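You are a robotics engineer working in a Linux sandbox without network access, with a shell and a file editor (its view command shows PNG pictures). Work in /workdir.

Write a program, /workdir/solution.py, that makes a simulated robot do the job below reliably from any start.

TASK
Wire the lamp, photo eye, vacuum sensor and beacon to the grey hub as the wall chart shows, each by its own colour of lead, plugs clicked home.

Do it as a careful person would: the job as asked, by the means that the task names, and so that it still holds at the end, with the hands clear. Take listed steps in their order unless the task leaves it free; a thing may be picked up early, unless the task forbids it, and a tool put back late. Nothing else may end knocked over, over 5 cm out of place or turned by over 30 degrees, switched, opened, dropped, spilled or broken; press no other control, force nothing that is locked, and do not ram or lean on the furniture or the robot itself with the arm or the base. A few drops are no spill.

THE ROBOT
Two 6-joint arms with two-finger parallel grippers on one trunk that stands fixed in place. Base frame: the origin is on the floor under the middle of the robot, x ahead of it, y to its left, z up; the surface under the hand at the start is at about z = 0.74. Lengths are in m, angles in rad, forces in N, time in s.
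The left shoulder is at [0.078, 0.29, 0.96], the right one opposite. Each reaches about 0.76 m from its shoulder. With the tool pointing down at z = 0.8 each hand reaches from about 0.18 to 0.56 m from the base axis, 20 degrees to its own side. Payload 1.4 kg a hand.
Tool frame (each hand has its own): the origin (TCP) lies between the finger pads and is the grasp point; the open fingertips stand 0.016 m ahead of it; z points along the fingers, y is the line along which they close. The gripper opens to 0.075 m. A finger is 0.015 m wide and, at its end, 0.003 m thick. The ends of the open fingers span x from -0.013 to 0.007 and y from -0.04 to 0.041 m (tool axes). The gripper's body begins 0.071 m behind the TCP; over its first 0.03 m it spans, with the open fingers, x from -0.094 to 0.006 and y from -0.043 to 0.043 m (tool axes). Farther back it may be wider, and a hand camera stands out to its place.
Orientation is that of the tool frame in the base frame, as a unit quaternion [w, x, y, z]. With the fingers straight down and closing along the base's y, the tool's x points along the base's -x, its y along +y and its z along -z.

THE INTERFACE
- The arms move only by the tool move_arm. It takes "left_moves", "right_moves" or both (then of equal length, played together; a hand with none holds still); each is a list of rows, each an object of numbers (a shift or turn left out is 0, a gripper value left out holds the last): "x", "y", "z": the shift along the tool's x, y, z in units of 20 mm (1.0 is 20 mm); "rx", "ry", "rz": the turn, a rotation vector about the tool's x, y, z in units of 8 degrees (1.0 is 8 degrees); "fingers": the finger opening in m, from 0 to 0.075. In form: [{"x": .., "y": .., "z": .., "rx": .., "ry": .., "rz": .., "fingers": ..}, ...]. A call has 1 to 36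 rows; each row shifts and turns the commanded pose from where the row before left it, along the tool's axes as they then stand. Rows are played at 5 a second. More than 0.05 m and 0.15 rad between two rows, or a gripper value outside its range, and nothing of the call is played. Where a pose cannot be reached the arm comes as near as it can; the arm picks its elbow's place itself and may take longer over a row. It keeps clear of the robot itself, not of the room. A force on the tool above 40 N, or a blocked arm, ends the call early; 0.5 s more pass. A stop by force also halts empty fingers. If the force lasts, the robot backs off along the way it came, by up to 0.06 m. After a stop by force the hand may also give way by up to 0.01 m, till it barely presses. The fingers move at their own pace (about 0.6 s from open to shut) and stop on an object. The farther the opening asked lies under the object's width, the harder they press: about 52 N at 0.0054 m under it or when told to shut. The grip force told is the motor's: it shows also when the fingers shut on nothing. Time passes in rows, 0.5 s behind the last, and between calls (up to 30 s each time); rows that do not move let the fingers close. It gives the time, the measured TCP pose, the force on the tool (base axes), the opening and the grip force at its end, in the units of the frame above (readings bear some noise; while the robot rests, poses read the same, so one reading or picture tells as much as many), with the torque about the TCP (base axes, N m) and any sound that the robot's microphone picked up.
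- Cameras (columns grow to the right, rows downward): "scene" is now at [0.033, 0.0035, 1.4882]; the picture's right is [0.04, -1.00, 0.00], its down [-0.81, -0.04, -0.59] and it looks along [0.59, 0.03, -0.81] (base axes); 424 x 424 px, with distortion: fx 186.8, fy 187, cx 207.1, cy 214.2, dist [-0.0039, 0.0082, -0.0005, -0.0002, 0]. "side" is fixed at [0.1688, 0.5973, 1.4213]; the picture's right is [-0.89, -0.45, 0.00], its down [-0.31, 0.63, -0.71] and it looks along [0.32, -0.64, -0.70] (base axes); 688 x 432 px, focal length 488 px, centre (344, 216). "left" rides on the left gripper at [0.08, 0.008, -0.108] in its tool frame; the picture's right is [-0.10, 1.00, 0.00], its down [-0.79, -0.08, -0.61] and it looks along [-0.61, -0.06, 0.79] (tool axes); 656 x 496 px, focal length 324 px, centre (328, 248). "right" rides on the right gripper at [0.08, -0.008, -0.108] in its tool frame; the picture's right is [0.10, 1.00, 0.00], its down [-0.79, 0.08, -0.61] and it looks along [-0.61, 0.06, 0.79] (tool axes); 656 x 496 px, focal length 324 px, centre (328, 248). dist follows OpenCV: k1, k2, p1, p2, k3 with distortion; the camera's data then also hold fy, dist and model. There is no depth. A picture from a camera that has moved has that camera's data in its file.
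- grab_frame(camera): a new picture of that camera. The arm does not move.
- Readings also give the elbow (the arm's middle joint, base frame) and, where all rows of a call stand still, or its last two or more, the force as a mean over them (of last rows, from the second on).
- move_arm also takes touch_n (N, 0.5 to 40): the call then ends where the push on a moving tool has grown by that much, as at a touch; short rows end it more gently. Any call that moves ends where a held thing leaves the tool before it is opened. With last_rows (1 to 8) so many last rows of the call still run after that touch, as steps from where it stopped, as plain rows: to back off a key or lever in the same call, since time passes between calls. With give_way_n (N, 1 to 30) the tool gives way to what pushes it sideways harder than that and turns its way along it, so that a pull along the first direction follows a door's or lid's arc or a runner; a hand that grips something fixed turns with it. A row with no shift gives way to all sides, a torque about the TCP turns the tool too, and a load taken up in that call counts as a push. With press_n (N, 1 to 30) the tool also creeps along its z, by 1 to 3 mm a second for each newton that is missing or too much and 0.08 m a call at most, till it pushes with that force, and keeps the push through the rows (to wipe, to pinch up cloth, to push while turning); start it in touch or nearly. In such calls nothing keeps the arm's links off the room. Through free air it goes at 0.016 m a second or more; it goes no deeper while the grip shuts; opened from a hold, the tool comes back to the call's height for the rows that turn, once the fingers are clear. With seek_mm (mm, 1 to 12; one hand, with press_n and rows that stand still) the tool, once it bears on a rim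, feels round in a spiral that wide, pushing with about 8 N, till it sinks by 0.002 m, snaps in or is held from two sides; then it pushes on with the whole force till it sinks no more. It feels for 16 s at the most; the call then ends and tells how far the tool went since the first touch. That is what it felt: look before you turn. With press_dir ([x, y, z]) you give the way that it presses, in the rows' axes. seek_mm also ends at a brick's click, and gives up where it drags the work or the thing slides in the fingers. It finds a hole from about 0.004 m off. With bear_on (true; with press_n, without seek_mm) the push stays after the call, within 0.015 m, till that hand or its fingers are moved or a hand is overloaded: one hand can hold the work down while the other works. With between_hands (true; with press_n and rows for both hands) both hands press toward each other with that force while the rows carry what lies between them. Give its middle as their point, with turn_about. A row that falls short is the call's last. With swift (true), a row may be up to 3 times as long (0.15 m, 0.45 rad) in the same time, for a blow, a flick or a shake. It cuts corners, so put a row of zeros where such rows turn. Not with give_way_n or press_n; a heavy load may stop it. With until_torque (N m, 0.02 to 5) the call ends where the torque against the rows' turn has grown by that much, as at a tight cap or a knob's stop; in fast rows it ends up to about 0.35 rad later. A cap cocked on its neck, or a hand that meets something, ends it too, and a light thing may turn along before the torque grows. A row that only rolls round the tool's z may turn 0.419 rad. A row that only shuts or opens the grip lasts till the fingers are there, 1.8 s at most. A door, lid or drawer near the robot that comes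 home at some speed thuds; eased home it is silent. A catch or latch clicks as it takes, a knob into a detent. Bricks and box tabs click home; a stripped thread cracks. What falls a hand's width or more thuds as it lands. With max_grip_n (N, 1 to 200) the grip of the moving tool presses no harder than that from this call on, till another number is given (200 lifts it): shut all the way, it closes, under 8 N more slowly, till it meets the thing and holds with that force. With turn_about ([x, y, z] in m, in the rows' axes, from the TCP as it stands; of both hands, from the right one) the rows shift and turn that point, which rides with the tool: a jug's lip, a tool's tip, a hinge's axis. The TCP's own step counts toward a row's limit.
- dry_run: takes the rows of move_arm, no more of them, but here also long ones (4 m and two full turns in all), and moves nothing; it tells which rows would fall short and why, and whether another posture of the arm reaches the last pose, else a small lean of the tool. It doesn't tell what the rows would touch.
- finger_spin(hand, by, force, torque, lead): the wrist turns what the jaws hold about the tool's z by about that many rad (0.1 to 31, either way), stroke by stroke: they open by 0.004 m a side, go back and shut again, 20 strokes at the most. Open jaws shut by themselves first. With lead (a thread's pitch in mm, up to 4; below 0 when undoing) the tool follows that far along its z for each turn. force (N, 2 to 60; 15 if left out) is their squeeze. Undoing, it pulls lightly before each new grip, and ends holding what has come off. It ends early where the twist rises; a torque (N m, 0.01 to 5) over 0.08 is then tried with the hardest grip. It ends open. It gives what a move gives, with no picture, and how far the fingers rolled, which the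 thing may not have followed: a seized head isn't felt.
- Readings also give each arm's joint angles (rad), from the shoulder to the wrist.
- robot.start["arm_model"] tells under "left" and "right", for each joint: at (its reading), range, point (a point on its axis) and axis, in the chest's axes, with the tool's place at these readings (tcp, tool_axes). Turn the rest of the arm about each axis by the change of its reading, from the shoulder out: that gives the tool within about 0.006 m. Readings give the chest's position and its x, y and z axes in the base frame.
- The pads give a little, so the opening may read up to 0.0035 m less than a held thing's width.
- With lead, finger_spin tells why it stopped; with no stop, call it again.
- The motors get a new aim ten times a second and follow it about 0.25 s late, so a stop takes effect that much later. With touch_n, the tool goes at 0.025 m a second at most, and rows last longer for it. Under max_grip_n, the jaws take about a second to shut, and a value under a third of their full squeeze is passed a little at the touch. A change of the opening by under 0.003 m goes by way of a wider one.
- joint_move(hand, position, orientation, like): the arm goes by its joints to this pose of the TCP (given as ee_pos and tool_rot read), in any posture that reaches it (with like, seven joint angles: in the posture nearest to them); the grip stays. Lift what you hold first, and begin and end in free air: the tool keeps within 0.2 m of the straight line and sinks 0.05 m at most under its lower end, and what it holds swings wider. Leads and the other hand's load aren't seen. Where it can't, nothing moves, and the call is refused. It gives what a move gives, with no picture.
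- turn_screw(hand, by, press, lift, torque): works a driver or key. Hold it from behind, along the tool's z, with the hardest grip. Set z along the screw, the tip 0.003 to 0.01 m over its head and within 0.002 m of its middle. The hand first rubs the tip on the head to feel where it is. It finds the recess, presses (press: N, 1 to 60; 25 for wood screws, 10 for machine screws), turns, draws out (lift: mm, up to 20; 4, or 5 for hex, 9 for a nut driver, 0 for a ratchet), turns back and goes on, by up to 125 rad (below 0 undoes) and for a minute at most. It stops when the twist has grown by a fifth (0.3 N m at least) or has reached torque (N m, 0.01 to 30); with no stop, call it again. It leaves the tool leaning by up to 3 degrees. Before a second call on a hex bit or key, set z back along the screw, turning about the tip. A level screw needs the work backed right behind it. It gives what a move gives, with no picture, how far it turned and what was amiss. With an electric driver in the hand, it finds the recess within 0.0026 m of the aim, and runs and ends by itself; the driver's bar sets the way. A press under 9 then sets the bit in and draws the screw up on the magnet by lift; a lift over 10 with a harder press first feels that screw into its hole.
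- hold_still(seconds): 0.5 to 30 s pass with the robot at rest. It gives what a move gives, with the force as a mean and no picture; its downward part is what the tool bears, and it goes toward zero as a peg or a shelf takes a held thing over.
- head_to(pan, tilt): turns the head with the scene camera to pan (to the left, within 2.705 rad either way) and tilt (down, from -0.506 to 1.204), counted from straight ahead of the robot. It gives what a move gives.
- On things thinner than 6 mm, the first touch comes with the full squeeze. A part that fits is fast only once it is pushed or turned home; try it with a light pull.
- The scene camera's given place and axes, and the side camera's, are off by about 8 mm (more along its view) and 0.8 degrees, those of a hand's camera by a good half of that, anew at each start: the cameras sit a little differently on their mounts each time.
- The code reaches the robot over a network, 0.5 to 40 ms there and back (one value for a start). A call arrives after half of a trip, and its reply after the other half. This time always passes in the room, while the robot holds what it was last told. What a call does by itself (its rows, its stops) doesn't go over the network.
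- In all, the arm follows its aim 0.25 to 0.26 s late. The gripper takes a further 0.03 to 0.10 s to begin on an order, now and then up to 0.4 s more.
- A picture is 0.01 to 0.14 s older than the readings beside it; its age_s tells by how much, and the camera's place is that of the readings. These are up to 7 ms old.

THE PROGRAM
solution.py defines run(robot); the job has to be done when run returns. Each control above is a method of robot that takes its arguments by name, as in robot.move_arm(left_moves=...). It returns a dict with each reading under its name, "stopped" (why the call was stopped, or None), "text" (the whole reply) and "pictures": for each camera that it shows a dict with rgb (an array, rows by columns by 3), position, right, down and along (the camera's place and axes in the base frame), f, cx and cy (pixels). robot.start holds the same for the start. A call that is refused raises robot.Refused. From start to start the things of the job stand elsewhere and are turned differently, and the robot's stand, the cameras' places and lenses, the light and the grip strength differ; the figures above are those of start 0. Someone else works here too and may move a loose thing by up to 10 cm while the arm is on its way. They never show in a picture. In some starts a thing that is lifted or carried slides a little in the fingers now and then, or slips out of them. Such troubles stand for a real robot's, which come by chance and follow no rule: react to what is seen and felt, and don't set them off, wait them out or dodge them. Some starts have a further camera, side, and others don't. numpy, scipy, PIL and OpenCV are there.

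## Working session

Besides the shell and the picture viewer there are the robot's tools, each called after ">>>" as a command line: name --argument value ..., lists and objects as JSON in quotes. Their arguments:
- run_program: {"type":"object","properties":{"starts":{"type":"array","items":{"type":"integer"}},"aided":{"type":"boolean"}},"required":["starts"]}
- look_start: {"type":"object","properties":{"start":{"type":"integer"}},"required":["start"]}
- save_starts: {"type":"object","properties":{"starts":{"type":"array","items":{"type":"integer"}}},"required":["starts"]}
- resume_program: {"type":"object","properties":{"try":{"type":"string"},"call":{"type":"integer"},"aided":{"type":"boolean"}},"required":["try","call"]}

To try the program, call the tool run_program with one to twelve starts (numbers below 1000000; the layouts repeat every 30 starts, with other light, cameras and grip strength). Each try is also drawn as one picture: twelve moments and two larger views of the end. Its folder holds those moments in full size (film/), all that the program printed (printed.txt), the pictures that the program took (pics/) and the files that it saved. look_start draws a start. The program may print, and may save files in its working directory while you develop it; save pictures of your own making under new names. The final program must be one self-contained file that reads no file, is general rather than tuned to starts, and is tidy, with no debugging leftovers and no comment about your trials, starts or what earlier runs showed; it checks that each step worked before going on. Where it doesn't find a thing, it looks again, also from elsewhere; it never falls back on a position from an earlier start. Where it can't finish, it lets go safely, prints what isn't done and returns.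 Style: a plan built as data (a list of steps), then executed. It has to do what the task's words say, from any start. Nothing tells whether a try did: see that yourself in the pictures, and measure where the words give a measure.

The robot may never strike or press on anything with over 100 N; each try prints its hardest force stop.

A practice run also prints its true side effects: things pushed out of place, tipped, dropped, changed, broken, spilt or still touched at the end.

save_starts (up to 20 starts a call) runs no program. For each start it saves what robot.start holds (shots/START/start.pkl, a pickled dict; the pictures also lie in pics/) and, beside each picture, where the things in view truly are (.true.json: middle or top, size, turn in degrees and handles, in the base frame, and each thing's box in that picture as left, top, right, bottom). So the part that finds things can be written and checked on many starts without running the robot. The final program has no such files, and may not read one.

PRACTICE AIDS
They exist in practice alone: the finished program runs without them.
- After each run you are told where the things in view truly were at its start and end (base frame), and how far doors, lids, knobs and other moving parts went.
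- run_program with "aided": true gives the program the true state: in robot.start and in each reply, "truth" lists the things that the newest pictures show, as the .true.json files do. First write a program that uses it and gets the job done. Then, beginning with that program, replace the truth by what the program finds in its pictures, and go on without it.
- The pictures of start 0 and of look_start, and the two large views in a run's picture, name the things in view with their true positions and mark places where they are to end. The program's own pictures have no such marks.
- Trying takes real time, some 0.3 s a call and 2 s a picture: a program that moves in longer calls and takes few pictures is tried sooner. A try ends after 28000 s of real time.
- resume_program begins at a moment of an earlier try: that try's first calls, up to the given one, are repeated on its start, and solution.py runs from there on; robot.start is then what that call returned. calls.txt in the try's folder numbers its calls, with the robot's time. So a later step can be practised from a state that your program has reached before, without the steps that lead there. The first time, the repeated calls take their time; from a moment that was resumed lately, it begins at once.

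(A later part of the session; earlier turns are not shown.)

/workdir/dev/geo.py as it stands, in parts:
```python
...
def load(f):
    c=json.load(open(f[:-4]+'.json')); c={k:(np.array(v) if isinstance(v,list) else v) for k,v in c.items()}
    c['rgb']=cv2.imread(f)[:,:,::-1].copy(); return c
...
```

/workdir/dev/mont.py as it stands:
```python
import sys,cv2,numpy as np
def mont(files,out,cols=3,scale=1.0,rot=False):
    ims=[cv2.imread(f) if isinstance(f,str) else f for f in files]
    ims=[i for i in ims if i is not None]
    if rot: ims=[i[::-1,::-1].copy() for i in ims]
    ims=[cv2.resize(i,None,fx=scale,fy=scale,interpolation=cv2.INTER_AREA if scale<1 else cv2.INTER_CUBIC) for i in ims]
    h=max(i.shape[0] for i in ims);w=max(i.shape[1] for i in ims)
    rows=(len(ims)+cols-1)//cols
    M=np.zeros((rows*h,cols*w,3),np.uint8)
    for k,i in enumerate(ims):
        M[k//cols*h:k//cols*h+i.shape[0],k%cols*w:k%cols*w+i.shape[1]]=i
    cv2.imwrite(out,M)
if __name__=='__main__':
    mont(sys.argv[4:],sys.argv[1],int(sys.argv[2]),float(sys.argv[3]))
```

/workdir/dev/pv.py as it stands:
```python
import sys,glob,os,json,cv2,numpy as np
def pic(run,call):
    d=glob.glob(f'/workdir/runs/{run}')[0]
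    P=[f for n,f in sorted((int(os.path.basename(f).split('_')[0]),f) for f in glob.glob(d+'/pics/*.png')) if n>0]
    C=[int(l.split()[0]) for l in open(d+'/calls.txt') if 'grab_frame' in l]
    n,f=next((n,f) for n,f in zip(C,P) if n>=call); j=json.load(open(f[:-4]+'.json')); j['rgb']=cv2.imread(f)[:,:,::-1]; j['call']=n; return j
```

```bash
cd /workdir && sed -n 290,560p src/f_job.py; cat dev/hook.py dev/build.sh dev/resume.py dev/mkres.py
```

```text
            taker.settle(p - 0.014 * R[:, 2], R, 0.003, R[:, 2], 0.006)
            taker.settle(p, R, 0.0011, R[:, 1], 0.001)
            if not taker.take(plug):
                raise Setback(f"the {taker.hand} fingers did not close on the plug alone")
        except Setback:
            taker.grip(TAKE_OPENING)
            taker.slide(behind, R)
            taker.slide(above, R, 0.02)
            raise
        giver.held = None
        giver.grip(RELEASE_OPENING)
        p, R = giver.pose
        giver.slide(p - 0.045 * R[:, 2], R, 0.015)
        giver.park()

    # ---- seating it

    def seat(self, arm, name, R):
        bench = self.bench

        def over(place, height):
            axes = Rotation.align_vectors([-UP], [R @ arm.held.axis])[0].as_matrix() @ R
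            return place + (PIN_END + height) * UP - axes @ arm.held.centre, axes

        def look():
            view = arm.look(learn=True)
            arm.check_held(view)
            if (R @ arm.held.axis)[2] > -0.98:
                raise Setback("the plug has turned in the fingers")
            return find_ring(view, bench.sockets[name], 0.008)

        arm.other.park()
        above = arm.joints_for(*over(bench.sockets[name], np.array([[0.1], [0.075], [0.05]])))
        arm.travel(next((q for q in above if arm.margin(q) > 0.07), above[-1]), rest=0)
        sight = unit(R @ (arm.held.centre - nominal_mount(arm.hand)[0]))
        aside = unit(R[:, 0] * [1, 1, 0]) * (-0.02 if sight[2] < -0.93 else 0)
        for offset in (aside, 0.018 * R[:, 1], -0.018 * R[:, 1]):
            arm.slide(*over(bench.sockets[name] + offset, 0.02), 0.016, rest=1)
            if (ring := look()) is not None:
                break
        else:
            ring = bench.sockets[name]
        for reach in (0.01, 0.013):
            arm.settle(*over(ring, 0.009), 0.002, UP, 0.004)
            if (closer := look()) is not None:
                ring = closer
            bench.heard.discard("snap")
            arm.settle(*over(ring, 0.004), 0.0007, UP, 0.002)
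            arm.settle(*over(ring, -0.004), 0.001, UP, 0.002, steps=3)
            p, axes = arm.aim
            if not self.push_home(arm, ring):
                spiral = [p + reach * share * heading(share * 9 * np.pi) for share in np.linspace(0.25, 1, 33)]
                arm.play([(place - 0.002 * UP, axes) for place in [p, *spiral, p]])
                self.push_home(arm, ring)
            if "snap" in bench.heard:
                bench.plugged[name] = colour = arm.held.colour
                self.tried.clear()
                arm.held = None
                self.last_known.pop(colour, None)
                return self.let_go(arm)
            arm.slide(*over(ring, 0.016))
        arm.setbacks += 2
        raise Setback(f"the plug does not click home in {name}")

    def push_home(self, arm, ring):
        """Push the plug in harder and harder, and tell whether it clicked."""
        collar = arm.held.centre + SEATED * arm.held.axis
        for push in PUSHES:
            arm.exert(-push * UP, collar)
            p, R = arm.pose
            if "snap" in self.bench.heard or (push > PUSHES[0] and (p + R @ collar - ring)[2] > 0.005):
                break
        arm.exert(0 * UP, collar)
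        return "snap" in self.bench.heard

    def press_again(self, name):
        """Take hold of a plug that may have come loose in its socket and push it home."""
        bench = self.bench
        colour, socket = bench.plugged.pop(name), bench.sockets[name]
        held = plug_in_hand(colour, 0, REAR_GRIP)
        (cost, R), arm = min(((seating_pose(arm, held, name), arm) for arm in self.arms), key=lambda option: option[0][0])
        bench.plugged[name] = colour
        if not np.isfinite(cost):
            raise Setback(f"the plug in {name} is out of reach")
        plug = Plug(colour, socket + (SEATED + 0.003) * UP, -UP)
        p = plug.centre - R @ held.centre
        arm.other.park()
        arm.travel(arm.joints_for(p + 0.09 * UP, R), TAKE_OPENING, rest=0)
        arm.slide(p + 0.035 * UP, R, rest=1)
        found, share = track_plug(arm.look(learn=True), plug, 0.008, 0, [0.0015, 0.0015, 0.003], [0.01] * 3)
        plug = found if share > 0.6 else plug
        p = plug.centre - R @ held.centre
        arm.settle(p + 0.025 * UP, R, 0.002, UP, 0.006)
        arm.settle(p, R, 0.0013, UP, 0.002)
        bench.heard.discard("snap")
        if arm.take(plug) and self.push_home(arm, socket):
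            self.doubted.clear()
        arm.held = None
        self.let_go(arm)

    # ---- keeping the leads off the robot

    def loops_on_robot(self):
        """For each lead that reaches the edge of the robot's platform, a place on either strand just short of that."""
        bench = self.bench
        x, y, z = grid([-0.008, 0.002, 0.028], np.arange(-0.42, 0.42, 0.002), np.arange(-0.05, 0.026, 0.005))
        places, count = PLATFORM_EDGE + np.c_[x, y, z], 0
        misses = {colour: np.zeros(len(places)) for colour in COLOURS}
        for across in np.linspace(*np.clip(bench.hub[1] + np.array([-0.25, 0.25]), -0.28, 0.28), 7):
            view = self.look_down_on(PLATFORM_EDGE + [0.02, across, 0], 0.22)
            pixels = view.project(places)
            past_housings = bench.housing_distance(view.on_level(pixels, TABLE + 0.02), ("lamp", "eye")) > 0.008
            shown = view.shows(places) & (past_housings | (x > 0.01)) & ((view.place[0] > PLATFORM_EDGE[0]) | (z >= 0))
            count += shown
            for colour, miss in misses.items():
                gaps = cv2.distanceTransform(1 - view.mask[colour], cv2.DIST_L2, 5)
                np.maximum(miss, shown * sample(gaps, pixels) / view.scale(places), out=miss)
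        loops = []
        for colour, miss in misses.items():
            detour = sum(norm(places - bench.sockets[end] - PLUG_TOP) for end in self.chart[colour])
            lead = (miss < 0.002) & (count > 1) & (detour < LOOP_LENGTH)
            if len(touching := places[lead & (x < 0.01)]):
                strands = places[lead & (x > 0.01)]
                strands = strands[norm(strands[:, None] - touching).min(1) < 0.05]
                for way, choice in itertools.product((1, -1), [strands if len(strands) else touching]):
                    strand = choice[way * choice[:, 1] > (way * choice[:, 1]).max() - 0.016]
                    loops.append((colour, np.array([places[:, 0].max(), *np.median(strand[:, 1:], 0)])))
        return loops

    def swing_away(self, colour, strand):
        pinch = np.minimum(strand - 0.004 * UP, [np.inf, np.inf, PLATFORM_EDGE[2]])
        socket = min((self.bench.sockets[end] for end in self.chart[colour]), key=lambda place: norm(place - pinch))
        cost, arm, poses = min((plan_swinging(arm, pinch, socket) for arm in self.arms), key=lambda plan: plan[0])
        if not np.isfinite(cost):
            raise Setback(f"the {colour} lead is out of reach")
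        p, R = poses[0]
        arm.other.park()
        arm.travel(arm.joints_for(p + 0.07 * UP, R), 0.05, rest=0)
        arm.slide(p + 0.02 * UP, R)
        arm.settle(p, R, 0.003, UP, 0.003, steps=3)
        arm.grip(0)
        if arm.draw(poses, 0.01) == len(poses):
            p, R = poses[-1]
            outward = unit((p - socket) * [1, 1, 0])
            arm.grip(0.008)
            arm.draw([(p + s * outward - min(s, p[2] - socket[2] - 0.04) * UP, R) for s in np.arange(0.008, 0.13, 0.008)], 0.008)
        arm.grip(0.05)
        p, R = arm.pose
        arm.slide(p + 0.07 * UP, R)

    def tidy(self):
        """Turn away the loops of lead that have come to rest on the robot."""
        if self.bench.standoff > LOOP_LENGTH / 2:
            return
        for rounds_left in range(MOST_SWINGS, -1, -1):
            with suppress(Setback):
                if not (loops := self.loops_on_robot()):
                    return
                if rounds_left:
                    self.attempt(self.swing_away, *loops[rounds_left % len(loops)])
        print("not done: a lead may still touch the robot")

    # ---- one lead after the other

    def advance(self, colour, sockets):
        """Do the next thing that brings a plug of this colour nearer to one of the sockets."""
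        arm = self.holder
        if arm is None:
            return self.pick(colour, sockets)
        if arm.width < 0.001:
            return self.let_go(arm)
        if arm.width > GRIP_RANGE[0] and arm.setbacks < 3:
            if held_along(arm.held) < 0.008 and arm.held.axis[2] > 0.5:
                options = {name: seating_pose(arm, arm.held, name) for name in sockets}
                name = min(options, key=lambda n: options[n][0] + sockets[n])
                if np.isfinite(options[name][0]):
                    return self.seat(arm, name, options[name][1])
            if passing := plan_passing(arm, sockets):
                return self.pass_over(arm, *passing)
        return self.put_down(arm, sockets) if arm.setbacks < 6 else self.let_go(arm)

    def recover(self):
        """Bring hands that a setback has left among the things up into the clear."""
        for arm in self.arms:
            arm.setbacks += 1
            p, R = arm.pose
            with suppress(Setback):
                if arm.held and self.bench.plugged_distance(p + R @ arm.held.centre) < 0:
                    arm.held = None
                if arm.held and p[2] < OVER_LEADS - 0.01:
                    arm.slide(p + (OVER_LEADS - p[2]) * UP, R)
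                elif not arm.held and (p[2] < TRAVEL_FLOOR + 0.025 or arm.width < GRIP_RANGE[1]):
                    self.let_go(arm)

    def attempt(self, action, *arguments):
        try:
            action(*arguments)
            for arm in self.arms:
                arm.setbacks = 0
        except Setback as setback:
            print(f"setback: {setback}")
            self.recover()

    def connect(self, colour, port, device):
        for _ in range(MOST_STEPS):
            sockets = {name: extra for name, extra in ((port, 0), (device, 0.8)) if name not in self.bench.plugged}
            if not sockets or self.arms[0].setbacks > MOST_SETBACKS or self.arms[0].reply["time"] > MOST_SECONDS:
                break
            self.attempt(self.advance, colour, sockets)
        if self.holder:
            self.attempt(self.put_down, self.holder, {port: 0})
        if self.holder:
            self.attempt(self.let_go, self.holder)
        for arm in self.arms:
            arm.setbacks = 0

    def secure(self, always):
        """Check the seated plugs, if one was heard to pop or in any case."""
        if always or "pop" in self.bench.heard:
            self.attempt(self.inspect)
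        while self.doubted:
            self.attempt(self.press_again, self.doubted.pop())

    def hindrance(self, first, later):
        """How much the loop of a lead, once connected, is in the way of a later lead's plugs and sockets."""
        a, b = (self.bench.sockets[name] for name in self.chart[first])
        detours = [norm(plug.centre - a) + norm(plug.centre - b) for plug in self.bench.lying if plug.colour == later]
        spanned = [dot(self.bench.sockets[name] - a, self.bench.sockets[name] - b) < 0 for name in self.chart[later]]
        return np.clip((LOOP_LENGTH - np.array(detours)) / 0.1, 0, 1).sum() + 0.4 * sum(spanned)

    def plan_wiring(self):
        """The steps that are still to do, in the order in which the leads hinder each other least."""
        orders = itertools.permutations(dict(self.missing()))
        colours = min(orders, key=lambda order: sum(self.hindrance(*pair) for pair in itertools.combinations(order, 2)))
        steps = [step for colour in colours for step in (("connect", colour, *self.chart[colour]), ("secure", False))]
        return steps and steps + [("tidy",), ("secure", True)]

    def stand_clear(self):
        for arm in self.arms + self.arms[:1]:
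            with suppress(Setback):
                arm.park(0.1)

    def execute(self, plan):
        for name, *arguments in plan:
            getattr(self, name)(*arguments)


def run(robot):
    job = Wiring(robot)
    try:
        job.execute([("find_row",), ("calibrate", "right"), ("calibrate", "left"), ("read_chart",)])
        for _ in range(3):
            job.execute(job.plan_wiring())
    except Setback as setback:
        print(f"not finished: {setback}")
    job.stand_clear()
    for colour, name in job.missing():
        print(f"not done: the {colour} lead is not plugged into {name}")


# ======== dev hooks
import sys, time, traceback, functools, pickle
np.set_printoptions(precision=4, suppress=True, linewidth=200)
sys.stdout=open('log.txt','w',buffering=1)
G={'truth':None,'n':0,'t':0,'t0':time.time(),'depth':0}
WR=open('wrench.txt','w',buffering=1)
def L(*a): print('%4d %5.0f %5.0f '%(G['n'],G['t'],time.time()-G['t0'])+'  '*G['depth'],*a)
def mm(v): return np.round(np.asarray(v)*1000,1)
def fmt(a):
    if isinstance(a,Arm): return a.hand
    if isinstance(a,(str,dict)): return str(a)
    if isinstance(a,(float,np.floating)): return '%.3f'%a
    if isinstance(a,np.ndarray) and a.size<7: return str(a.round(3))
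    return '.'
def trace(cls,name):
    f=getattr(cls,name)
    def g(self,*a,**k):
        L('>',name,*map(fmt,a)); G['depth']+=1
        try: return f(self,*a,**k)
        finally: G['depth']-=1
    setattr(cls,name,g)
for n in 'find_row calibrate pick put_down pass_over seat let_go connect search drag inspect read_chart recover press_again tidy swing_away'.split():
    if hasattr(Wiring,n): trace(Wiring,n)
def after(obj,name,cb):
    isd=isinstance(obj,dict); f=obj[name] if isd else getattr(obj,name)
    def g(*a,**k):
        r=f(*a,**k); cb(r,*a,**k); return r
    if isd: obj[name]=g
    else: setattr(obj,name,g)
def terr(plug):
    T=[t for t in G['truth'] or [] if t['name']==plug.colour+' plug']
    if not T: return ''
    c=plug.centre+0.003*plug.axis; t=min(T,key=lambda t:norm(c-t['centre']))
    return 'err %s tilt %.0f/%s'%(mm(c-t['centre']).round(),np.degrees(np.arccos(-plug.axis[2])),t.get('tilt'))
def draw(view,plug,tag,ok=True):
    im=view.rgb.copy(); u=view.project(plug.centre).round().astype(int); o=np.clip(u-70,0,[656-140,496-140]); im=cv2.resize(im[o[1]:o[1]+140,o[0]:o[0]+140],None,fx=3,fy=3,interpolation=cv2.INTER_CUBIC)
    for a in list(plug_outline(view,plug.centre,plug.axis)[0])+[view.project(plug.centre+PIN_END*plug.axis)]: cv2.circle(im,tuple(np.round((a-o)*3+1).astype(int).tolist()),2,(255,255,255) if ok else (255,0,255),-1)
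    cv2.putText(im,'%d %s'%(G['n'],tag),(4,16),0,.5,(255,255,255)); cv2.imwrite('d%04d_%s.jpg'%(G['n'],tag),im[:,:,::-1])
def cb_fit(r,view,start,prior,frame,ps,as_):
    if start is not prior or as_[0]<.2:
        G['fit']=r; draw(view,r[0],'fit',r[1]>.45); L('fit share %.2f'%r[1],'moved',mm(r[0].centre-prior.centre),terr(r[0]),'SLID' if start is prior else '')
        pickle.dump(('fit',G['n'],prior.__dict__,r[0].__dict__,r[1]),PK); PK.flush()
after(globals(),'fit_plug',cb_fit)
PK=open('views.pkl','wb')
def cb_look(v,a,learn=False): pickle.dump(('view',G['n'],a.hand,v.place,v.axes,v.tool,a.width,G['truth'],a.calibration.state,dict(a.bench.plugged)),PK); PK.flush()
after(Arm,'look',cb_look)
after(globals(),'fit_mount',lambda r,h,s:L('mount',mm(r[0][0]-nominal_mount(h)[0]),'share %.2f'%r[1]))
after(Arm,'check_held',lambda r,arm,v:L('held',arm.hand,'a %.1f s %.1f off %.1f w %.1f'%(np.degrees(held_angle(arm.held)),1000*(PAD-arm.held.centre)@arm.held.axis,1000*np.cross(arm.held.axis,PAD-arm.held.centre)[1],arm.width*1000)))
def cb_ly(r,s,v):
    if G.get('col'): L('seen',''.join(p.colour[0] for p in r),*['%s yaw %.0f %s'%(p.centre.round(3),np.degrees(np.arctan2(p.axis[1],p.axis[0])),terr(p)) for p in r if p.colour==G['col']])
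after(Bench,'note',cb_ly)
_hov=Wiring.hover
def hov(g): L('grasp',g.arm.hand,'cost %.1f s %.1f open %.0f a %.0f roll %.0f'%(g.cost,g.along*1000,g.opening*1000,np.degrees(g.angle),np.degrees(g.roll)),g.plug.centre.round(3)); _hov(g)
Wiring.hover=staticmethod(hov)
after(Wiring,'read_chart',lambda r,s:L('chart',s.chart))
_adv=Wiring.advance
def adv(s,c,*a): G['col']=c; return _adv(s,c,*a)
Wiring.advance=adv
after(Arm,'exert',lambda r,a,f,p:L('exert',f[2].round(1),'F',a.force.round(1),'pin',mm(a.pose[0]+a.pose[1]@p-min(a.bench.sockets.values(),key=lambda s:norm(s-a.pose[0]))),'tilt %.1f'%np.degrees(np.arccos(-(a.pose[1]@a.held.axis)[2]))))
after(Arm,'grip',lambda r,a,w:L('grip',a.hand,'w %.1f'%(a.width*1000),'F',a.force.round(1),'at',a.pose[0].round(3),'z',a.pose[1][:,2].round(2)) if w==0 else 0)
def cb_cal(r,s,h):
    c=s.bench.calibration; x=c.state[c.PART[h]]; L('cal',np.degrees(x[:6]).round(1),np.degrees(x[7:12]).round(2),mm(x[12:15]),np.degrees(x[15:]).round(2),'hub',s.bench.hub,[len(x[3])//2 for x in c.sightings])
after(Wiring,'calibrate',cb_cal)
def endaim(a,rows):
    p,R=a.aim
    for r in rows: p=p+R@np.array([r[c] for c in 'xyz'])*.02; R=R@turn(np.array([r['r'+c] for c in 'xyz'])*np.radians(8))
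    return p,R
CAP=1200
_set=Arm.settle; FR=FRICTION.copy(); ST=open('settle.txt','w',buffering=1)
def settle(a,p,R,tol,way,slack,steps=6):
    n=G['n']; m0=p-a.pose[0]; _set(a,p,R,tol,way,slack,steps); m=p-a.pose[0]
    print(n,G['n']-n,tol*1000+(steps%6)*10,mm(norm(m0)),mm(norm(m-way*(m@way))),mm(m@way),file=ST)
Arm.settle=settle
class Spy:
    def __init__(s,r): s.r=r; s.start=r.start; s.Refused=r.Refused
    def __getattr__(s,n):
        def f(**k):
            if G['n']>=CAP or time.time()-G['t0']>2700: raise KeyboardInterrupt
            G['n']+=1; r=getattr(s.r,n)(**k); G['t']=r.get('time',G['t'])
            if n=='grab_frame': G['truth']=r.get('truth')
            else:
                x=[l for l in r['text'].split('\n') if not l.startswith(('left_','right_','left joints','right joints','time','chest','head','stops so','hardest press'))]
                if x: L('TEXT',x)
                for a in G['job'].arms:
                    if a.hand+'_moves' in k: print(G['n'],SIDE[a.hand],*r[a.hand+'_joint angles'],*inverse(a.hand,*endaim(a,k[a.hand+'_moves'])).round(4),*r.get(a.hand+'_mean force',r[a.hand+'_force']),*r[a.hand+'_wrist_torque'],r[a.hand+'_width'],file=WR)
            return r
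        return f
after(Wiring,'__init__',lambda r,s,robot:G.update(job=s))
_run=run
def run(robot):
    try: _run(Spy(robot))
    except BaseException: traceback.print_exc(file=sys.stdout)
    L('END',G['job'].missing(),G['job'].bench.plugged); cb_cal(0,G['job'],'left'); cb_cal(0,G['job'],'right'); L(mm(np.array(list(G['job'].bench.sockets.values()))-G['job'].bench.hub).T)
after(Wiring,'loops_on_robot',lambda r,s:L('on robot',*[(c,mm(p).round()) for c,p in r]))
after(Arm,'draw',lambda r,a,pl,w=None:L('draw',mm(a.aim[0]-a.reading()[0]),a.hand,r,'of',len(pl),'at',a.pose[0].round(3),'x',a.pose[1][:,0].round(2),'F',a.force.round(1)))
#!/bin/bash
cd /workdir; cat src/[a-y]_*.py > dev/sol.py
if [ "$1" = final ]; then cp dev/sol.py solution.py; elif [ -n "$1" ]; then cat dev/sol.py "$@" > solution.py; fi


# ======== dev resume
def restore(robot):
    job=Wiring(robot); c=job.bench.calibration
    c.state=np.array(SAVED['state']); c.prior=c.state.copy(); c.spread=np.eye(len(c.state))*1e-7; c.prior_weight=np.linalg.inv(c.spread)
    c.mounts={h:(np.array(a),np.array(b)) for h,(a,b) in SAVED['mounts'].items()}
    q=inverse('left',np.array([.3,.1,.95]),FINGERS_DOWN); c.sightings=[('left',q,324,[4,5],c.predict('left',q,324)[0][4:6])]
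    Arm.sighting_count=lambda s:10
    job.bench.plugged=dict(SAVED['plugged']); job.chart={'red':('X2','lamp'),'yellow':('X1','eye'),'green':('X3','beacon'),'blue':('X4','vacuum')}
    return job
def _run(robot):
    job=restore(robot); PLAN(job)
from vw import *
run,call=sys.argv[1],int(sys.argv[2]); R=[r for r in recs(run) if r[1]<=call]; M={}
for r in R:
    c=bench(r).calibration; car=r[5][1]@sol.turn(c.state[c.PART[r[2]]][15:]); M[r[2]]=((car.T@(r[3]-r[5][0])).tolist(),(car.T@r[4]).tolist())
open('/tmp/saved.py','w').write('\nSAVED=%r\n'%dict(state=R[-1][8].tolist(),mounts=M,plugged=R[-1][9])+'def PLAN(job): '+sys.argv[3]+'\n')
```

```bash
cd /workdir && ls runs | tail -20; ls runs/030_start61 | head -30; ls runs/030_start61/film; cat dev/sm.py dev/show.py dev/ed.py; python3 dev/sm.py '030_start61' | cut -c1-170 | head -120
```

```text
013_start13
014_start0
015_start1
016_start0
017_start34
018_start47
018_start58
019_start47
020_start47
021_start47
022_start47
023_start47
024_start47
025_start47
026_start47
027_start47
028_start47
029_start47
030_start61
030_start70
calls.txt
d0082_fit.jpg
d0085_fit.jpg
d0093_fit.jpg
d0095_fit.jpg
d0099_fit.jpg
d0109_fit.jpg
d0111_fit.jpg
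d0129_fit.jpg
d0135_fit.jpg
d0137_fit.jpg
d0141_fit.jpg
d0151_fit.jpg
d0154_fit.jpg
d0170_fit.jpg
d0176_fit.jpg
d0178_fit.jpg
d0182_fit.jpg
d0192_fit.jpg
d0194_fit.jpg
d0209_fit.jpg
d0219_fit.jpg
d0221_fit.jpg
d0225_fit.jpg
d0227_fit.jpg
d0229_fit.jpg
d0242_fit.jpg
d0244_fit.jpg
d0259_fit.jpg
d0262_fit.jpg
00_0s.png
01_42s.png
02_77s.png
03_131s.png
04_186s.png
05_257s.png
06_354s.png
07_488s.png
08_637s.png
09_784s.png
10_917s.png
11_1027s.png
import sys,glob,re
# compact story of each run
AB={'pick':'P','pass_over':'H','seat':'S','put_down':'DOWN','drag':'DRAG','inspect':'I','press_again':'REPRESS','comb':'COMB','unhook':'UNHOOK','sweep':'SWEEP'}
for d in sorted(sum((glob.glob('/workdir/runs/'+a) for a in sys.argv[1:]),[])):
    out=[];n=0
    for l in open(d+'/log.txt'):
        m=re.match(r'\s*(\d+)\s+(\d+)\s+(\d+)\s+(.*)',l)
        if not m and l.lstrip().startswith('['): continue
        if not m:
            t=l.strip().replace('; trying again','').replace('the ','');t=t.split('setback: ')[-1]
            out.append('!%s:[%s]'%(n,t[:44])); continue
        n,ts,tr,r=m.groups(); w=r.split()
        if w[0]=='>':
            if w[1]=='connect': out.append('\n  %s %s:'%(n,w[2]))
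            elif w[1] in AB: out.append(AB[w[1]]+(w[2][0]+w[3][:3] if w[1]=='seat' else ''))
        elif w[0]=='grasp': out[-1]+=w[1][0]+w[9]+('' if w[5]=='17.5' else '/s'+w[5])
        elif w[0]=='exert' and w[1].startswith('-11'): out[-1]+='.'
        elif w[0]=='TEXT':
            if 'snap' in r: out[-1]+='*'
            x=[t for t in eval(r[5:]) if t!='heard: snap' and not t.startswith('stops so far')]
            if x: out.append('<%s %s>'%(n,x[0][:50]))
        elif w[0]=='END': out.append('\n  END %s calls %ss real %ss missing %s'%(n,ts,tr,r[4:r.index('{')]))
    print(d.split('/')[-1],'\n'.join(x[:520] for x in ' '.join(out).split('\n')))
import sys,glob,cv2,os
sys.path.insert(0,'/workdir/dev')
from mont import mont
# show.py RUN cols scale call...   (dNN = debug crop, fNN = film frame, sNN = saved side picture)
d=glob.glob(f'/workdir/runs/{sys.argv[1]}')[0]; ims=[]
P=[f for n,f in sorted((int(os.path.basename(f).split('_')[0]),f) for f in glob.glob(d+'/pics/*.png')) if n>0]
C=[int(l.split()[0]) for l in open(d+'/calls.txt') if 'grab_frame' in l]
for a in sys.argv[4:]:
    if a[0]=='d': f=next(f for f in sorted(glob.glob(d+'/d[0-9]*')) if int(os.path.basename(f)[1:5])>=int(a[1:])); t=''
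    elif a[0]=='f': f=sorted(glob.glob(d+'/film/*'))[int(a[1:])]; t=os.path.basename(f)
    elif a[0] in 'sc': n,f=next((n,f) for n,f in zip(C,P) if n>=int(a[1:]) and {'s':'side','c':'scene'}[a[0]] in f); t='%d'%n
    else: n,f=next((n,f) for n,f in zip(C,P) if n>=int(a)); t='%d %s'%(n,f.split('_')[-1][:-4])
    im=cv2.imread(f); cv2.putText(im,t,(5,22),0,.7,(255,0,255),2); ims.append(im)
mont(ims,'/tmp/m.png',int(sys.argv[2]),float(sys.argv[3]))
def sub(path,a,b,n=1):
    path='/workdir/'+path; s=open(path).read(); assert a in s,(path,a); open(path,'w').write(s.replace(a,b,n))
def between(path,a,b,new):
    path='/workdir/'+path; s=open(path).read(); i=s.index(a); j=s.index(b,i) if b else len(s); open(path,'w').write(s[:i]+new+s[j:])
030_start61 
  77 red: Pr111 H SlX2.* Pr-90 H Sllam.* 
  164 yellow: Pr-105 H SlX1.* Pr-90 H Sleye.* 
  255 blue: Pl125 H SrX4.* Pl-105 H Srvac.* 
  353 green: Pl-105 H Srbea.* Pl-105 H SrX3.... !467:[plug does not click home in X3] DOWN Pl-105 H SrX3.* !529:[red lead is out of reach] !543:[blue lead is out of reach
  END 803 calls 1027s real 1865s missing [] 
```

```bash
cd /workdir && python3 dev/show.py 030_start61 3 0.9 f0 f4 f5 f6 f7 f8; ls runs/030_start61 | grep -v '^d0'
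```

```text
calls.txt
film
film.png
log.txt
pics
printed.txt
settle.txt
solution.py
views.pkl
wrench.txt
```

View /tmp/m.png

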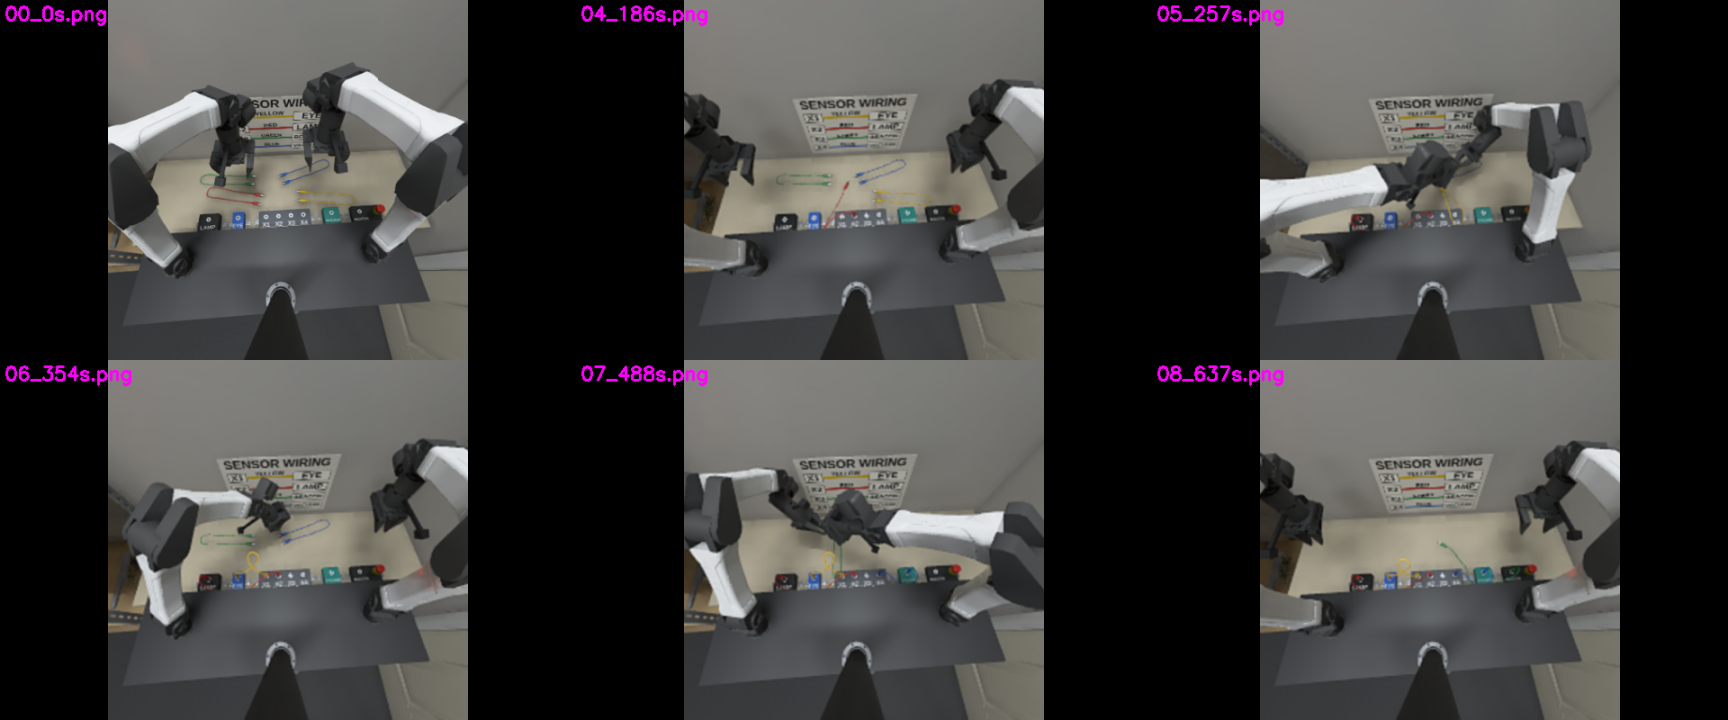

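```bash
cd /workdir/dev && cat ls.py vw.py se2.py; python3 ls.py '030_*'; python3 ls.py '018_*'; cd ..; python3 - <<'E'
import glob,json,pickle
import numpy as np
out=[]
for s in range(30):
    f=glob.glob(f'/workdir/shots/{s}/pics/*scene*.true.json')
    if not f: continue
    T=json.load(open(f[0])); T=T if isinstance(T,list) else T.get('things',T)
    h=[t for t in T if 'hub' in t['name']]
    if h: out.append((round(h[0].get('centre',h[0].get('top'))[0],3),round(h[0].get('centre',h[0].get('top'))[1],3),s))
print(sorted(out))
E
```

```text
import sys,glob,re,numpy as np
from sol import *
for d in sorted(glob.glob('/workdir/runs/'+sys.argv[1])):
    try: W=np.loadtxt(d+'/wrench.txt'); L=open(d+'/log.txt').read().split('\n')
    except Exception: continue
    out={}
    for l in L:
        if m:=re.search(r'> connect (\w+)',l): c=m[1]
        if m:=re.search(r'> seat (\w+) (\w+)',l): h,n=m[1],m[2]; n0=int(l.split()[0])
        if 'heard: snap' in l:
            k=int(l.split()[0]); r=W[(W[:,0]<=k)&(W[:,1]==SIDE[h])][-1]; q=r[[2,3,5,6,7,8]]; R=forward(h,r[9:15])[1]
            r0=W[(W[:,0]<=n0)&(W[:,1]==SIDE[h])][-1]; R0=forward(h,r0[9:15])[1]
            out.setdefault(c,[]).append('%s%-6s cam %4.0f (from z %4.0f)'%(h[0],n,np.degrees(np.arctan2(R[1,0],R[0,0])),np.degrees(np.arctan2(R0[1,2],R0[0,2]))))
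    print(d[14:]); [print('  %-6s'%c,' | '.join(v)) for c,v in out.items()]
import sys,pickle,numpy as np
sys.path.insert(0,'/workdir/dev')
from pv import pic
import sol
def recs(run,kind='view'):
    f=open(f'/workdir/runs/{run}/views.pkl','rb'); out=[]
    while True:
        try: r=pickle.load(f)
        except Exception: return out
        if r[0]==kind: out.append(r)
def view(run,r):
    v=sol.View(pic(run,r[1]),r[3],r[4]); v.hide_hand(*r[5],r[6]); return v
def bench(r):
    b=sol.Bench(); b.calibration.state=r[8]; b.calibration.sightings=[1]; b.plugged=r[9]; return b
from vw import *
from sol import *
import sol
np.set_printoptions(precision=2,suppress=True,linewidth=200)
class Rb:
    class Refused(Exception): pass
    start=pickle.load(open('/workdir/shots/0/start.pkl','rb'))
def mk(hx,hy):
    job=Wiring(Rb()); c=job.bench.calibration; S=c.state[36:].reshape(-1,3); S[:,0]=hx; S[:,1]+=hy-0.04; c.sightings=[1]; return job
def allcost(arm,held,name):
    socket = arm.bench.sockets[name]
    upright = Rotation.align_vectors([-UP], [held.axis])[0].as_matrix()
    R = turn(np.outer(np.arange(72) * np.pi / 36, UP)) @ upright
    p = socket + SEATED * UP - R @ held.centre
    q, above = arm.joints_for(p, R), arm.joints_for(p + 0.06 * UP, R)
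    cost = np.maximum(arm.effort(q), arm.effort(above)) - 0.15 * norm(q - arm.joints)
    spare = np.minimum.reduce([spare_room(arm.room(at, RELEASE_OPENING), arm_balls(arm.hand, at, RELEASE_OPENING), socket, 0.06) for at in (q, above)])
    cost += np.where(spare > 0.002, 100 * np.maximum(0.01 - spare, 0), np.inf)
    pushing = arm_balls(arm.hand, q, 0.013) - 0.055 * UP
    cost += np.clip(100 * (BALL_RADII - box_distance(pushing, *PLATFORM)).max(-1), 0, 1.5)
    return cost,np.degrees(np.arctan2(R[:,1,0],R[:,0,0]))
if __name__=='__main__':
  for hx,hy in ((0.205,-0.028),(0.22,0.074),(0.26,0.03)):
    job=mk(hx,hy); print('hub',hx,hy,' camera dir bins 0(wall),45,90(left),135,180(robot),-135,-90,-45')
    for name in ROW:
        out=[]
        for arm in job.arms:
            best=np.full(8,np.inf); ba=[0]*8
            for a,c0 in SEATING_ANGLES.items():
                c,d=allcost(arm,plug_in_hand(None,np.radians(a),REAR_GRIP),name); b=np.round(d/45).astype(int)%8
                for k in range(8):
                    m=c[b==k].min()+c0
                    if m<best[k]: best[k]=m; ba[k]=a
            out.append(arm.hand[0]+' '+' '.join('%3.1f/%-3d'%(b,a) if np.isfinite(b) else '   -   ' for b,a in zip(best,ba)))
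        print('%7s'%name,' | '.join(out))
030_start61
  red    lX2     cam  112 (from z  -89) | llamp   cam  113 (from z  -46)
  yellow lX1     cam -122 (from z  -47) | leye    cam  118 (from z  -24)
  blue   rX4     cam -112 (from z   88) | rvacuum cam -117 (from z   58)
  green  rbeacon cam -108 (from z   57) | rX3     cam -152 (from z   59)
030_start70
  red    rX2     cam -134 (from z   89) | llamp   cam -177 (from z  -69)
  yellow lX1     cam  176 (from z  -59) | leye    cam -179 (from z  -61)
  blue   rX4     cam  107 (from z   49) | lvacuum cam   25 (from z    5)
  green  rbeacon cam -160 (from z   72) | rX3     cam  -13 (from z  -26)
018_start47
  red    lX2     cam  112 (from z  -76) | llamp   cam  127 (from z  -75)
  green  lX3     cam  112 (from z  -63) | rbeacon cam -116 (from z   37)
  yellow lX1     cam -179 (from z  -43) | leye    cam  171 (from z  -59)
  blue   lX4     cam -162 (from z  -44) | rvacuum cam -116 (from z   55)
018_start58
  red    lX2     cam -122 (from z  -75) | llamp   cam -178 (from z  -42)
  yellow lX1     cam -158 (from z  -71) | leye    cam -178 (from z  -41)
  blue   rX4     cam -179 (from z   47) | rvacuum cam -179 (from z   47)
  green  rX3     cam -179 (from z   48) | rbeacon cam -160 (from z   63)
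[]
```

```bash
cd /workdir && python3 dev/show.py 030_start61 4 0.7 95 99 109 111 125 137 141 151 154 166 262 336
```

```text
(no output)
```

View /tmp/m.png

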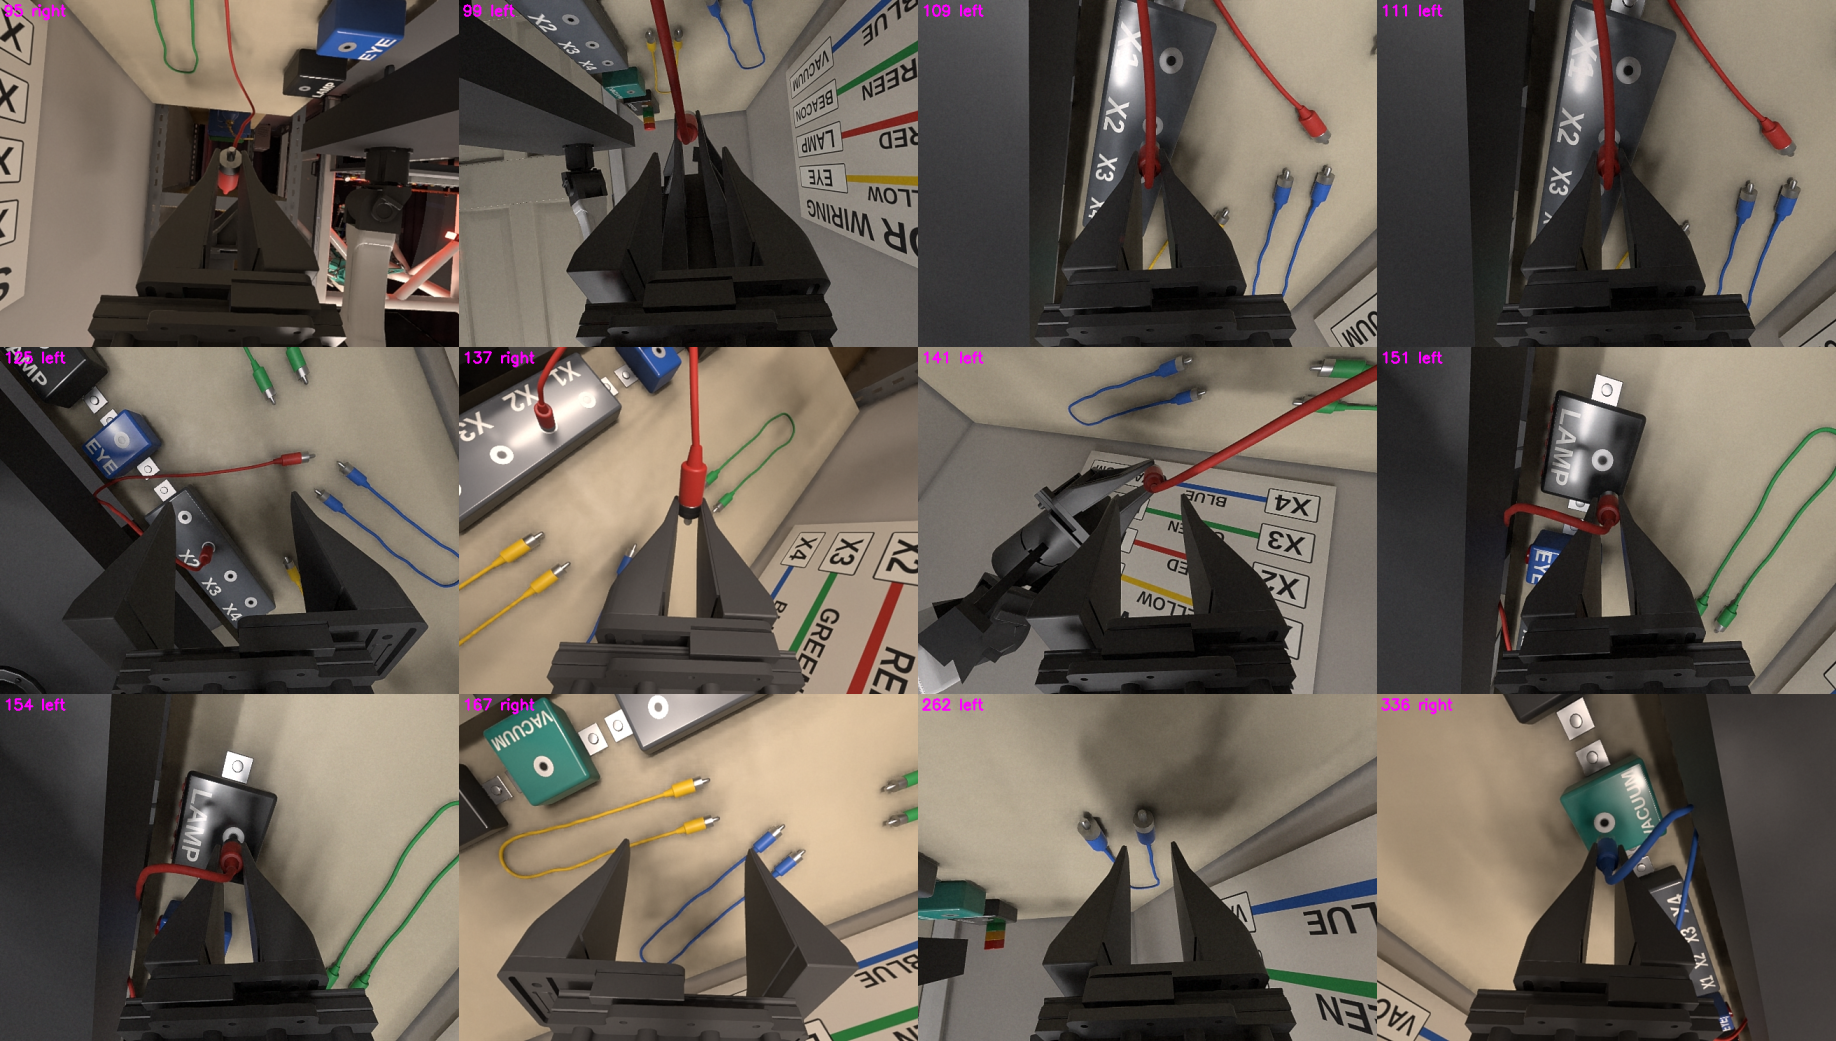

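```bash
cd /workdir/dev && python3 se2.py; ls ../shots | head -40 | tr '\n' ' '; ls ../shots/1/pics; head -c 600 ../shots/1/pics/*scene*.true.json
```

```text
hub 0.205 -0.028  camera dir bins 0(wall),45,90(left),135,180(robot),-135,-90,-45
   lamp l    -       -    0.7/-8  0.3/-8  1.0/-15 0.2/-8  0.7/-8     -    | r    -       -       -    2.7/-40    -       -       -       -   
    eye l    -    2.4/30  0.7/-8  0.2/-8  0.2/-8  0.2/-8  0.7/-8     -    | r 2.3/30     -       -    0.2/-8  0.2/-8     -    2.5/30  2.3/30 
     X1 l 2.7/30  2.7/30  0.8/-8  0.5/-15 0.5/-15 0.5/-15 1.6/-28    -    | r 2.0/30     -       -    0.5/-15 0.5/-15 0.6/-15    -    2.5/30 
     X2 l 2.3/30  2.5/30  0.8/-8  0.5/-15 0.5/-15 0.5/-15    -       -    | r 2.3/30     -       -    0.5/-15 0.5/-15 0.5/-15 0.8/-8  2.5/30 
     X3 l 2.0/30  2.5/30     -    0.7/-15 0.5/-15 0.5/-15    -       -    | r 2.7/30     -    1.3/-15 0.5/-15 0.5/-15 0.5/-15 0.8/-8  2.7/30 
     X4 l 1.8/30  2.5/30     -    1.1/-8  0.5/-15 0.5/-15    -       -    | r    -       -    0.8/-15 0.5/-15 0.5/-15 0.5/-15 0.8/-8  3.1/30 
 vacuum l    -       -       -       -       -    1.1/-15    -       -    | r    -       -    0.8/-8  0.4/-8  0.4/-8  0.5/-15 0.8/-8     -   
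 beacon l    -       -       -       -       -       -       -       -    | r    -       -       -    2.3/-40 0.9/-15 0.5/-15 0.8/-15    -   
hub 0.22 0.074  camera dir bins 0(wall),45,90(left),135,180(robot),-135,-90,-45
   lamp l    -       -    0.0/0   0.0/0   0.2/-8  0.1/0   0.0/0   1.5/30  | r    -       -       -       -       -       -       -       -   
    eye l    -    1.6/15  0.0/0   0.1/0   0.2/-8  0.1/0   0.0/0      -    | r    -       -       -    2.4/-40    -       -       -       -   
     X1 l    -    1.2/30  0.0/0   0.2/-8  0.5/-15 0.2/-8  0.0/0      -    | r 1.3/30     -       -    0.5/-15 0.5/-15 3.1/0   1.4/30  1.2/30 
     X2 l    -    1.2/30  0.0/0   0.2/-8  0.5/-15 0.2/-8  0.4/-8     -    | r 1.2/30     -       -    0.5/-15 0.5/-15 1.2/-8  0.8/15  1.2/30 
     X3 l    -    1.2/30  0.0/0   0.2/-8  0.5/-15 0.2/-8  0.9/-15    -    | r 1.2/30     -       -    0.5/-15 0.5/-15 0.3/-8  0.3/15  1.2/30 
     X4 l 1.5/30  1.2/30  0.0/0   0.2/-8  0.5/-15 0.4/-8  2.3/-40    -    | r 1.5/30     -    2.5/-40 0.3/-8  0.5/-15 0.2/-8  0.0/0   1.2/30 
 vacuum l 1.2/30  1.2/30  1.2/30  1.7/0   0.4/-8  0.4/-8     -       -    | r 2.9/15     -    0.2/-8  0.2/-8  0.4/-8  0.2/-8  0.0/0   1.2/30 
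 beacon l    -    3.0/30     -       -       -    1.6/-28    -       -    | r    -       -       -    2.3/-40 0.5/-15 0.2/-8  0.0/0   2.1/15 
hub 0.26 0.03  camera dir bins 0(wall),45,90(left),135,180(robot),-135,-90,-45
   lamp l    -    0.3/-8  0.0/0   0.0/0   0.2/-8  0.0/0   0.0/0   0.0/0   | r    -       -       -       -       -       -       -       -   
    eye l    -    0.0/0   0.0/0   0.0/0   0.2/-8  0.0/0   0.0/0      -    | r    -       -       -    1.6/-28    -       -    1.4/30  1.5/30 
     X1 l 1.1/0   0.0/0   0.0/0   0.0/0   0.2/-8  0.0/0   0.1/0      -    | r 0.3/15     -       -    0.0/0   0.2/-8  0.3/15  0.3/15  0.3/15 
     X2 l 0.7/15  0.0/0   0.0/0   0.0/0   0.2/-8  0.0/0   0.5/-8     -    | r 0.3/15     -       -    0.0/0   0.2/-8  0.0/0   0.0/0   0.3/0  
     X3 l 0.4/15  0.0/0   0.0/0   0.0/0   0.2/-8  0.0/0   1.0/-15    -    | r 0.3/15     -    1.7/-28 0.0/0   0.2/-8  0.0/0   0.0/0   0.0/0  
     X4 l 0.3/15  0.0/0   0.0/0   0.0/0   0.2/-8  0.0/0      -       -    | r 0.6/15     -    0.6/-8  0.0/0   0.2/-8  0.0/0   0.0/0   0.0/0  
 vacuum l    -    1.0/15  1.0/15     -    2.3/0   0.2/-8     -       -    | r    -       -    0.0/0   0.0/0   0.2/-8  0.0/0   0.0/0   0.0/0  
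 beacon l    -       -       -       -       -       -       -       -    | r    -       -    1.0/15  2.5/-40 0.2/-8  0.0/0   0.0/0   0.0/0  
0 1 10 11 12 13 14 15 16 17 18 19 2 20 21 22 23 24 25 26 27 28 29 3 4 5 6 7 8 9 000_left.json
000_left.png
000_left.true.json
000_right.json
000_right.png
000_right.true.json
000_scene.json
000_scene.png
000_scene.true.json
000_side.json
000_side.png
000_side.true.json
{"time_s": 0.0, "things": [{"name": "yellow lead", "centre": [0.299, -0.244, 0.742], "corners": [[0.292, -0.132, 0.747], [0.268, -0.332, 0.742], [0.301, -0.338, 0.742], [0.334, -0.137, 0.747]], "top_z": 0.747, "box": [239, 222, 297, 241]}, {"name": "yellow plug", "centre": [0.337, -0.114, 0.747], "size": [0.014, 0.014, 0.052], "yaw": -24.0, "tilt": 90, "foot_top_z": [0.74, 0.755], "box": [225, 220, 239, 225]}, {"name": "yellow plug", "centre": [0.295, -0.109, 0.747], "size": [0.014, 0.014, 0.052], "yaw": -109.0, "tilt": 90, "foot_top_z": [0.74, 0.754], "box": [224, 231, 239, 236]}, {"name": "r
```

```bash
cd /workdir; python3 - <<'E'
import glob,json
out=[]
for s in range(30):
    T=json.load(open(f'/workdir/shots/{s}/pics/000_scene.true.json'))['things']
    if s==1: print([t['name'] for t in T])
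    h=[t for t in T if 'X2' in t['name'] or 'lamp' in t['name'].lower()]
    if h: c=h[0].get('centre') or h[0].get('top'); out.append((c[0],c[1],s,h[0]['name'][:6]))
print(sorted(out))
E
cat runs/030_start61/printed.txt | tail -20 | cut -c1-600; cat dev/st.py | head -30
```

```text
['yellow lead', 'yellow plug', 'yellow plug', 'red lead', 'red plug', 'red plug', 'green lead', 'green plug', 'green plug', 'blue lead', 'blue plug', 'blue plug']
[]
import sys,glob,re
# per handover+seat summary
for d in sorted(sum((glob.glob('/workdir/runs/'+a) for a in sys.argv[1:]),[])):
    rows=[];cur=None;mode=None
    for l in open(d+'/log.txt'):
        m=re.match(r'\s*(\d+)\s+(\d+)\s+(\d+)\s+(.*)',l)
        if not m:
            if cur is not None and 'setback' in l: cur.append('!')
            continue
        n,ts,tr,r=m.groups(); w=r.split()
        if w[0]=='>' and w[1] in('pick','pass_over','seat','put_down'):
            mode=w[1]
            if mode=='pick': cur=[n]; rows.append(cur)
            elif cur: cur.append({'pass_over':'| H','seat':'| S'+w[2][0]+w[3][:3],'put_down':'| D'}[mode])
        elif cur is None: continue
        elif w[0]=='fit' and mode!='pick' and 'SLID' not in r: cur.append(w[2][1:] if w[2][0]=='0' else '1') ; cur[-1]+='S' if 'SLID' in r else ''
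        elif w[0]=='held':
            t='(%.0f %.0f %.0f)'%(float(w[3]),float(w[5]),float(w[7]))
            last=[x for x in cur if x[0]=='(']
            if not last or max(abs(float(a)-float(b)) for a,b in zip(t[1:-1].split(),last[-1][1:-1].split()))>1.5: cur.append(t)
        elif w[0]=='exert' and w[1].startswith('-11'): cur.append('v')
        elif 'snap' in r: cur.append('*')
    for r in rows:
        if any(x.startswith('| S') for x in r): print(d.split('_start')[-1],' '.join(r)[:170])
```

```bash
cd /workdir; python3 - <<'E'
import glob,json,numpy as np
out=[]
for s in range(30):
    T=json.load(open(f'/workdir/shots/{s}/pics/000_scene.true.json'))['things']
    c=np.array([t['centre'] for t in T if 'lead' in t['name']])
    out.append((round(c[:,0].mean()-0.14,3),round(c[:,1].mean(),3),s,len(c)))
print([(float(a),float(b),c) for a,b,c,d in sorted(out)])
E
grep -h "cal" runs/0{17,18,30}_*/log.txt | grep -o "hub.*\] \[" | head -20
```

```text
[(0.195, 0.045, 29), (0.209, 0.036, 17), (0.231, 0.083, 11), (0.238, 0.012, 1), (0.246, 0.07, 7), (0.25, 0.104, 3), (0.254, 0.048, 21), (0.262, 0.124, 6), (0.264, 0.036, 12), (0.28, -0.088, 26), (0.289, -0.012, 4), (0.296, 0.004, 5), (0.304, 0.042, 15), (0.318, 0.023, 20), (0.32, 0.058, 23), (0.322, -0.055, 13), (0.334, -0.059, 8), (0.335, 0.013, 18), (0.338, 0.11, 27), (0.339, -0.032, 9), (0.35, -0.011, 16), (0.354, -0.023, 19), (0.355, 0.049, 0), (0.36, 0.016, 22), (0.361, 0.09, 25), (0.365, 0.051, 14), (0.377, 0.1, 24), (0.388, 0.064, 2), (0.424, -0.005, 28), (0.44, 0.119, 10)]
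hub [ 0.323  -0.0254  0.7718] [
hub [ 0.3217 -0.0269  0.7715] [
hub [ 0.321  -0.026   0.7718] [
hub [ 0.321  -0.026   0.7718] [
hub [0.2221 0.0737 0.7722] [
hub [0.2202 0.074  0.7725] [
hub [0.2191 0.0737 0.7716] [
hub [0.2191 0.0737 0.7716] [
hub [ 0.4008 -0.0365  0.7719] [
hub [ 0.413  -0.0517  0.7713] [
hub [ 0.4142 -0.0525  0.7694] [
hub [ 0.4142 -0.0525  0.7694] [
hub [ 0.2026 -0.0263  0.7727] [
hub [ 0.2057 -0.0294  0.7728] [
hub [ 0.2059 -0.0284  0.7736] [
hub [ 0.2059 -0.0284  0.7736] [
hub [0.4382 0.1225 0.7723] [
hub [0.4224 0.1356 0.7715] [
hub [0.4218 0.1392 0.7706] [
hub [0.4218 0.1392 0.7706] [
```

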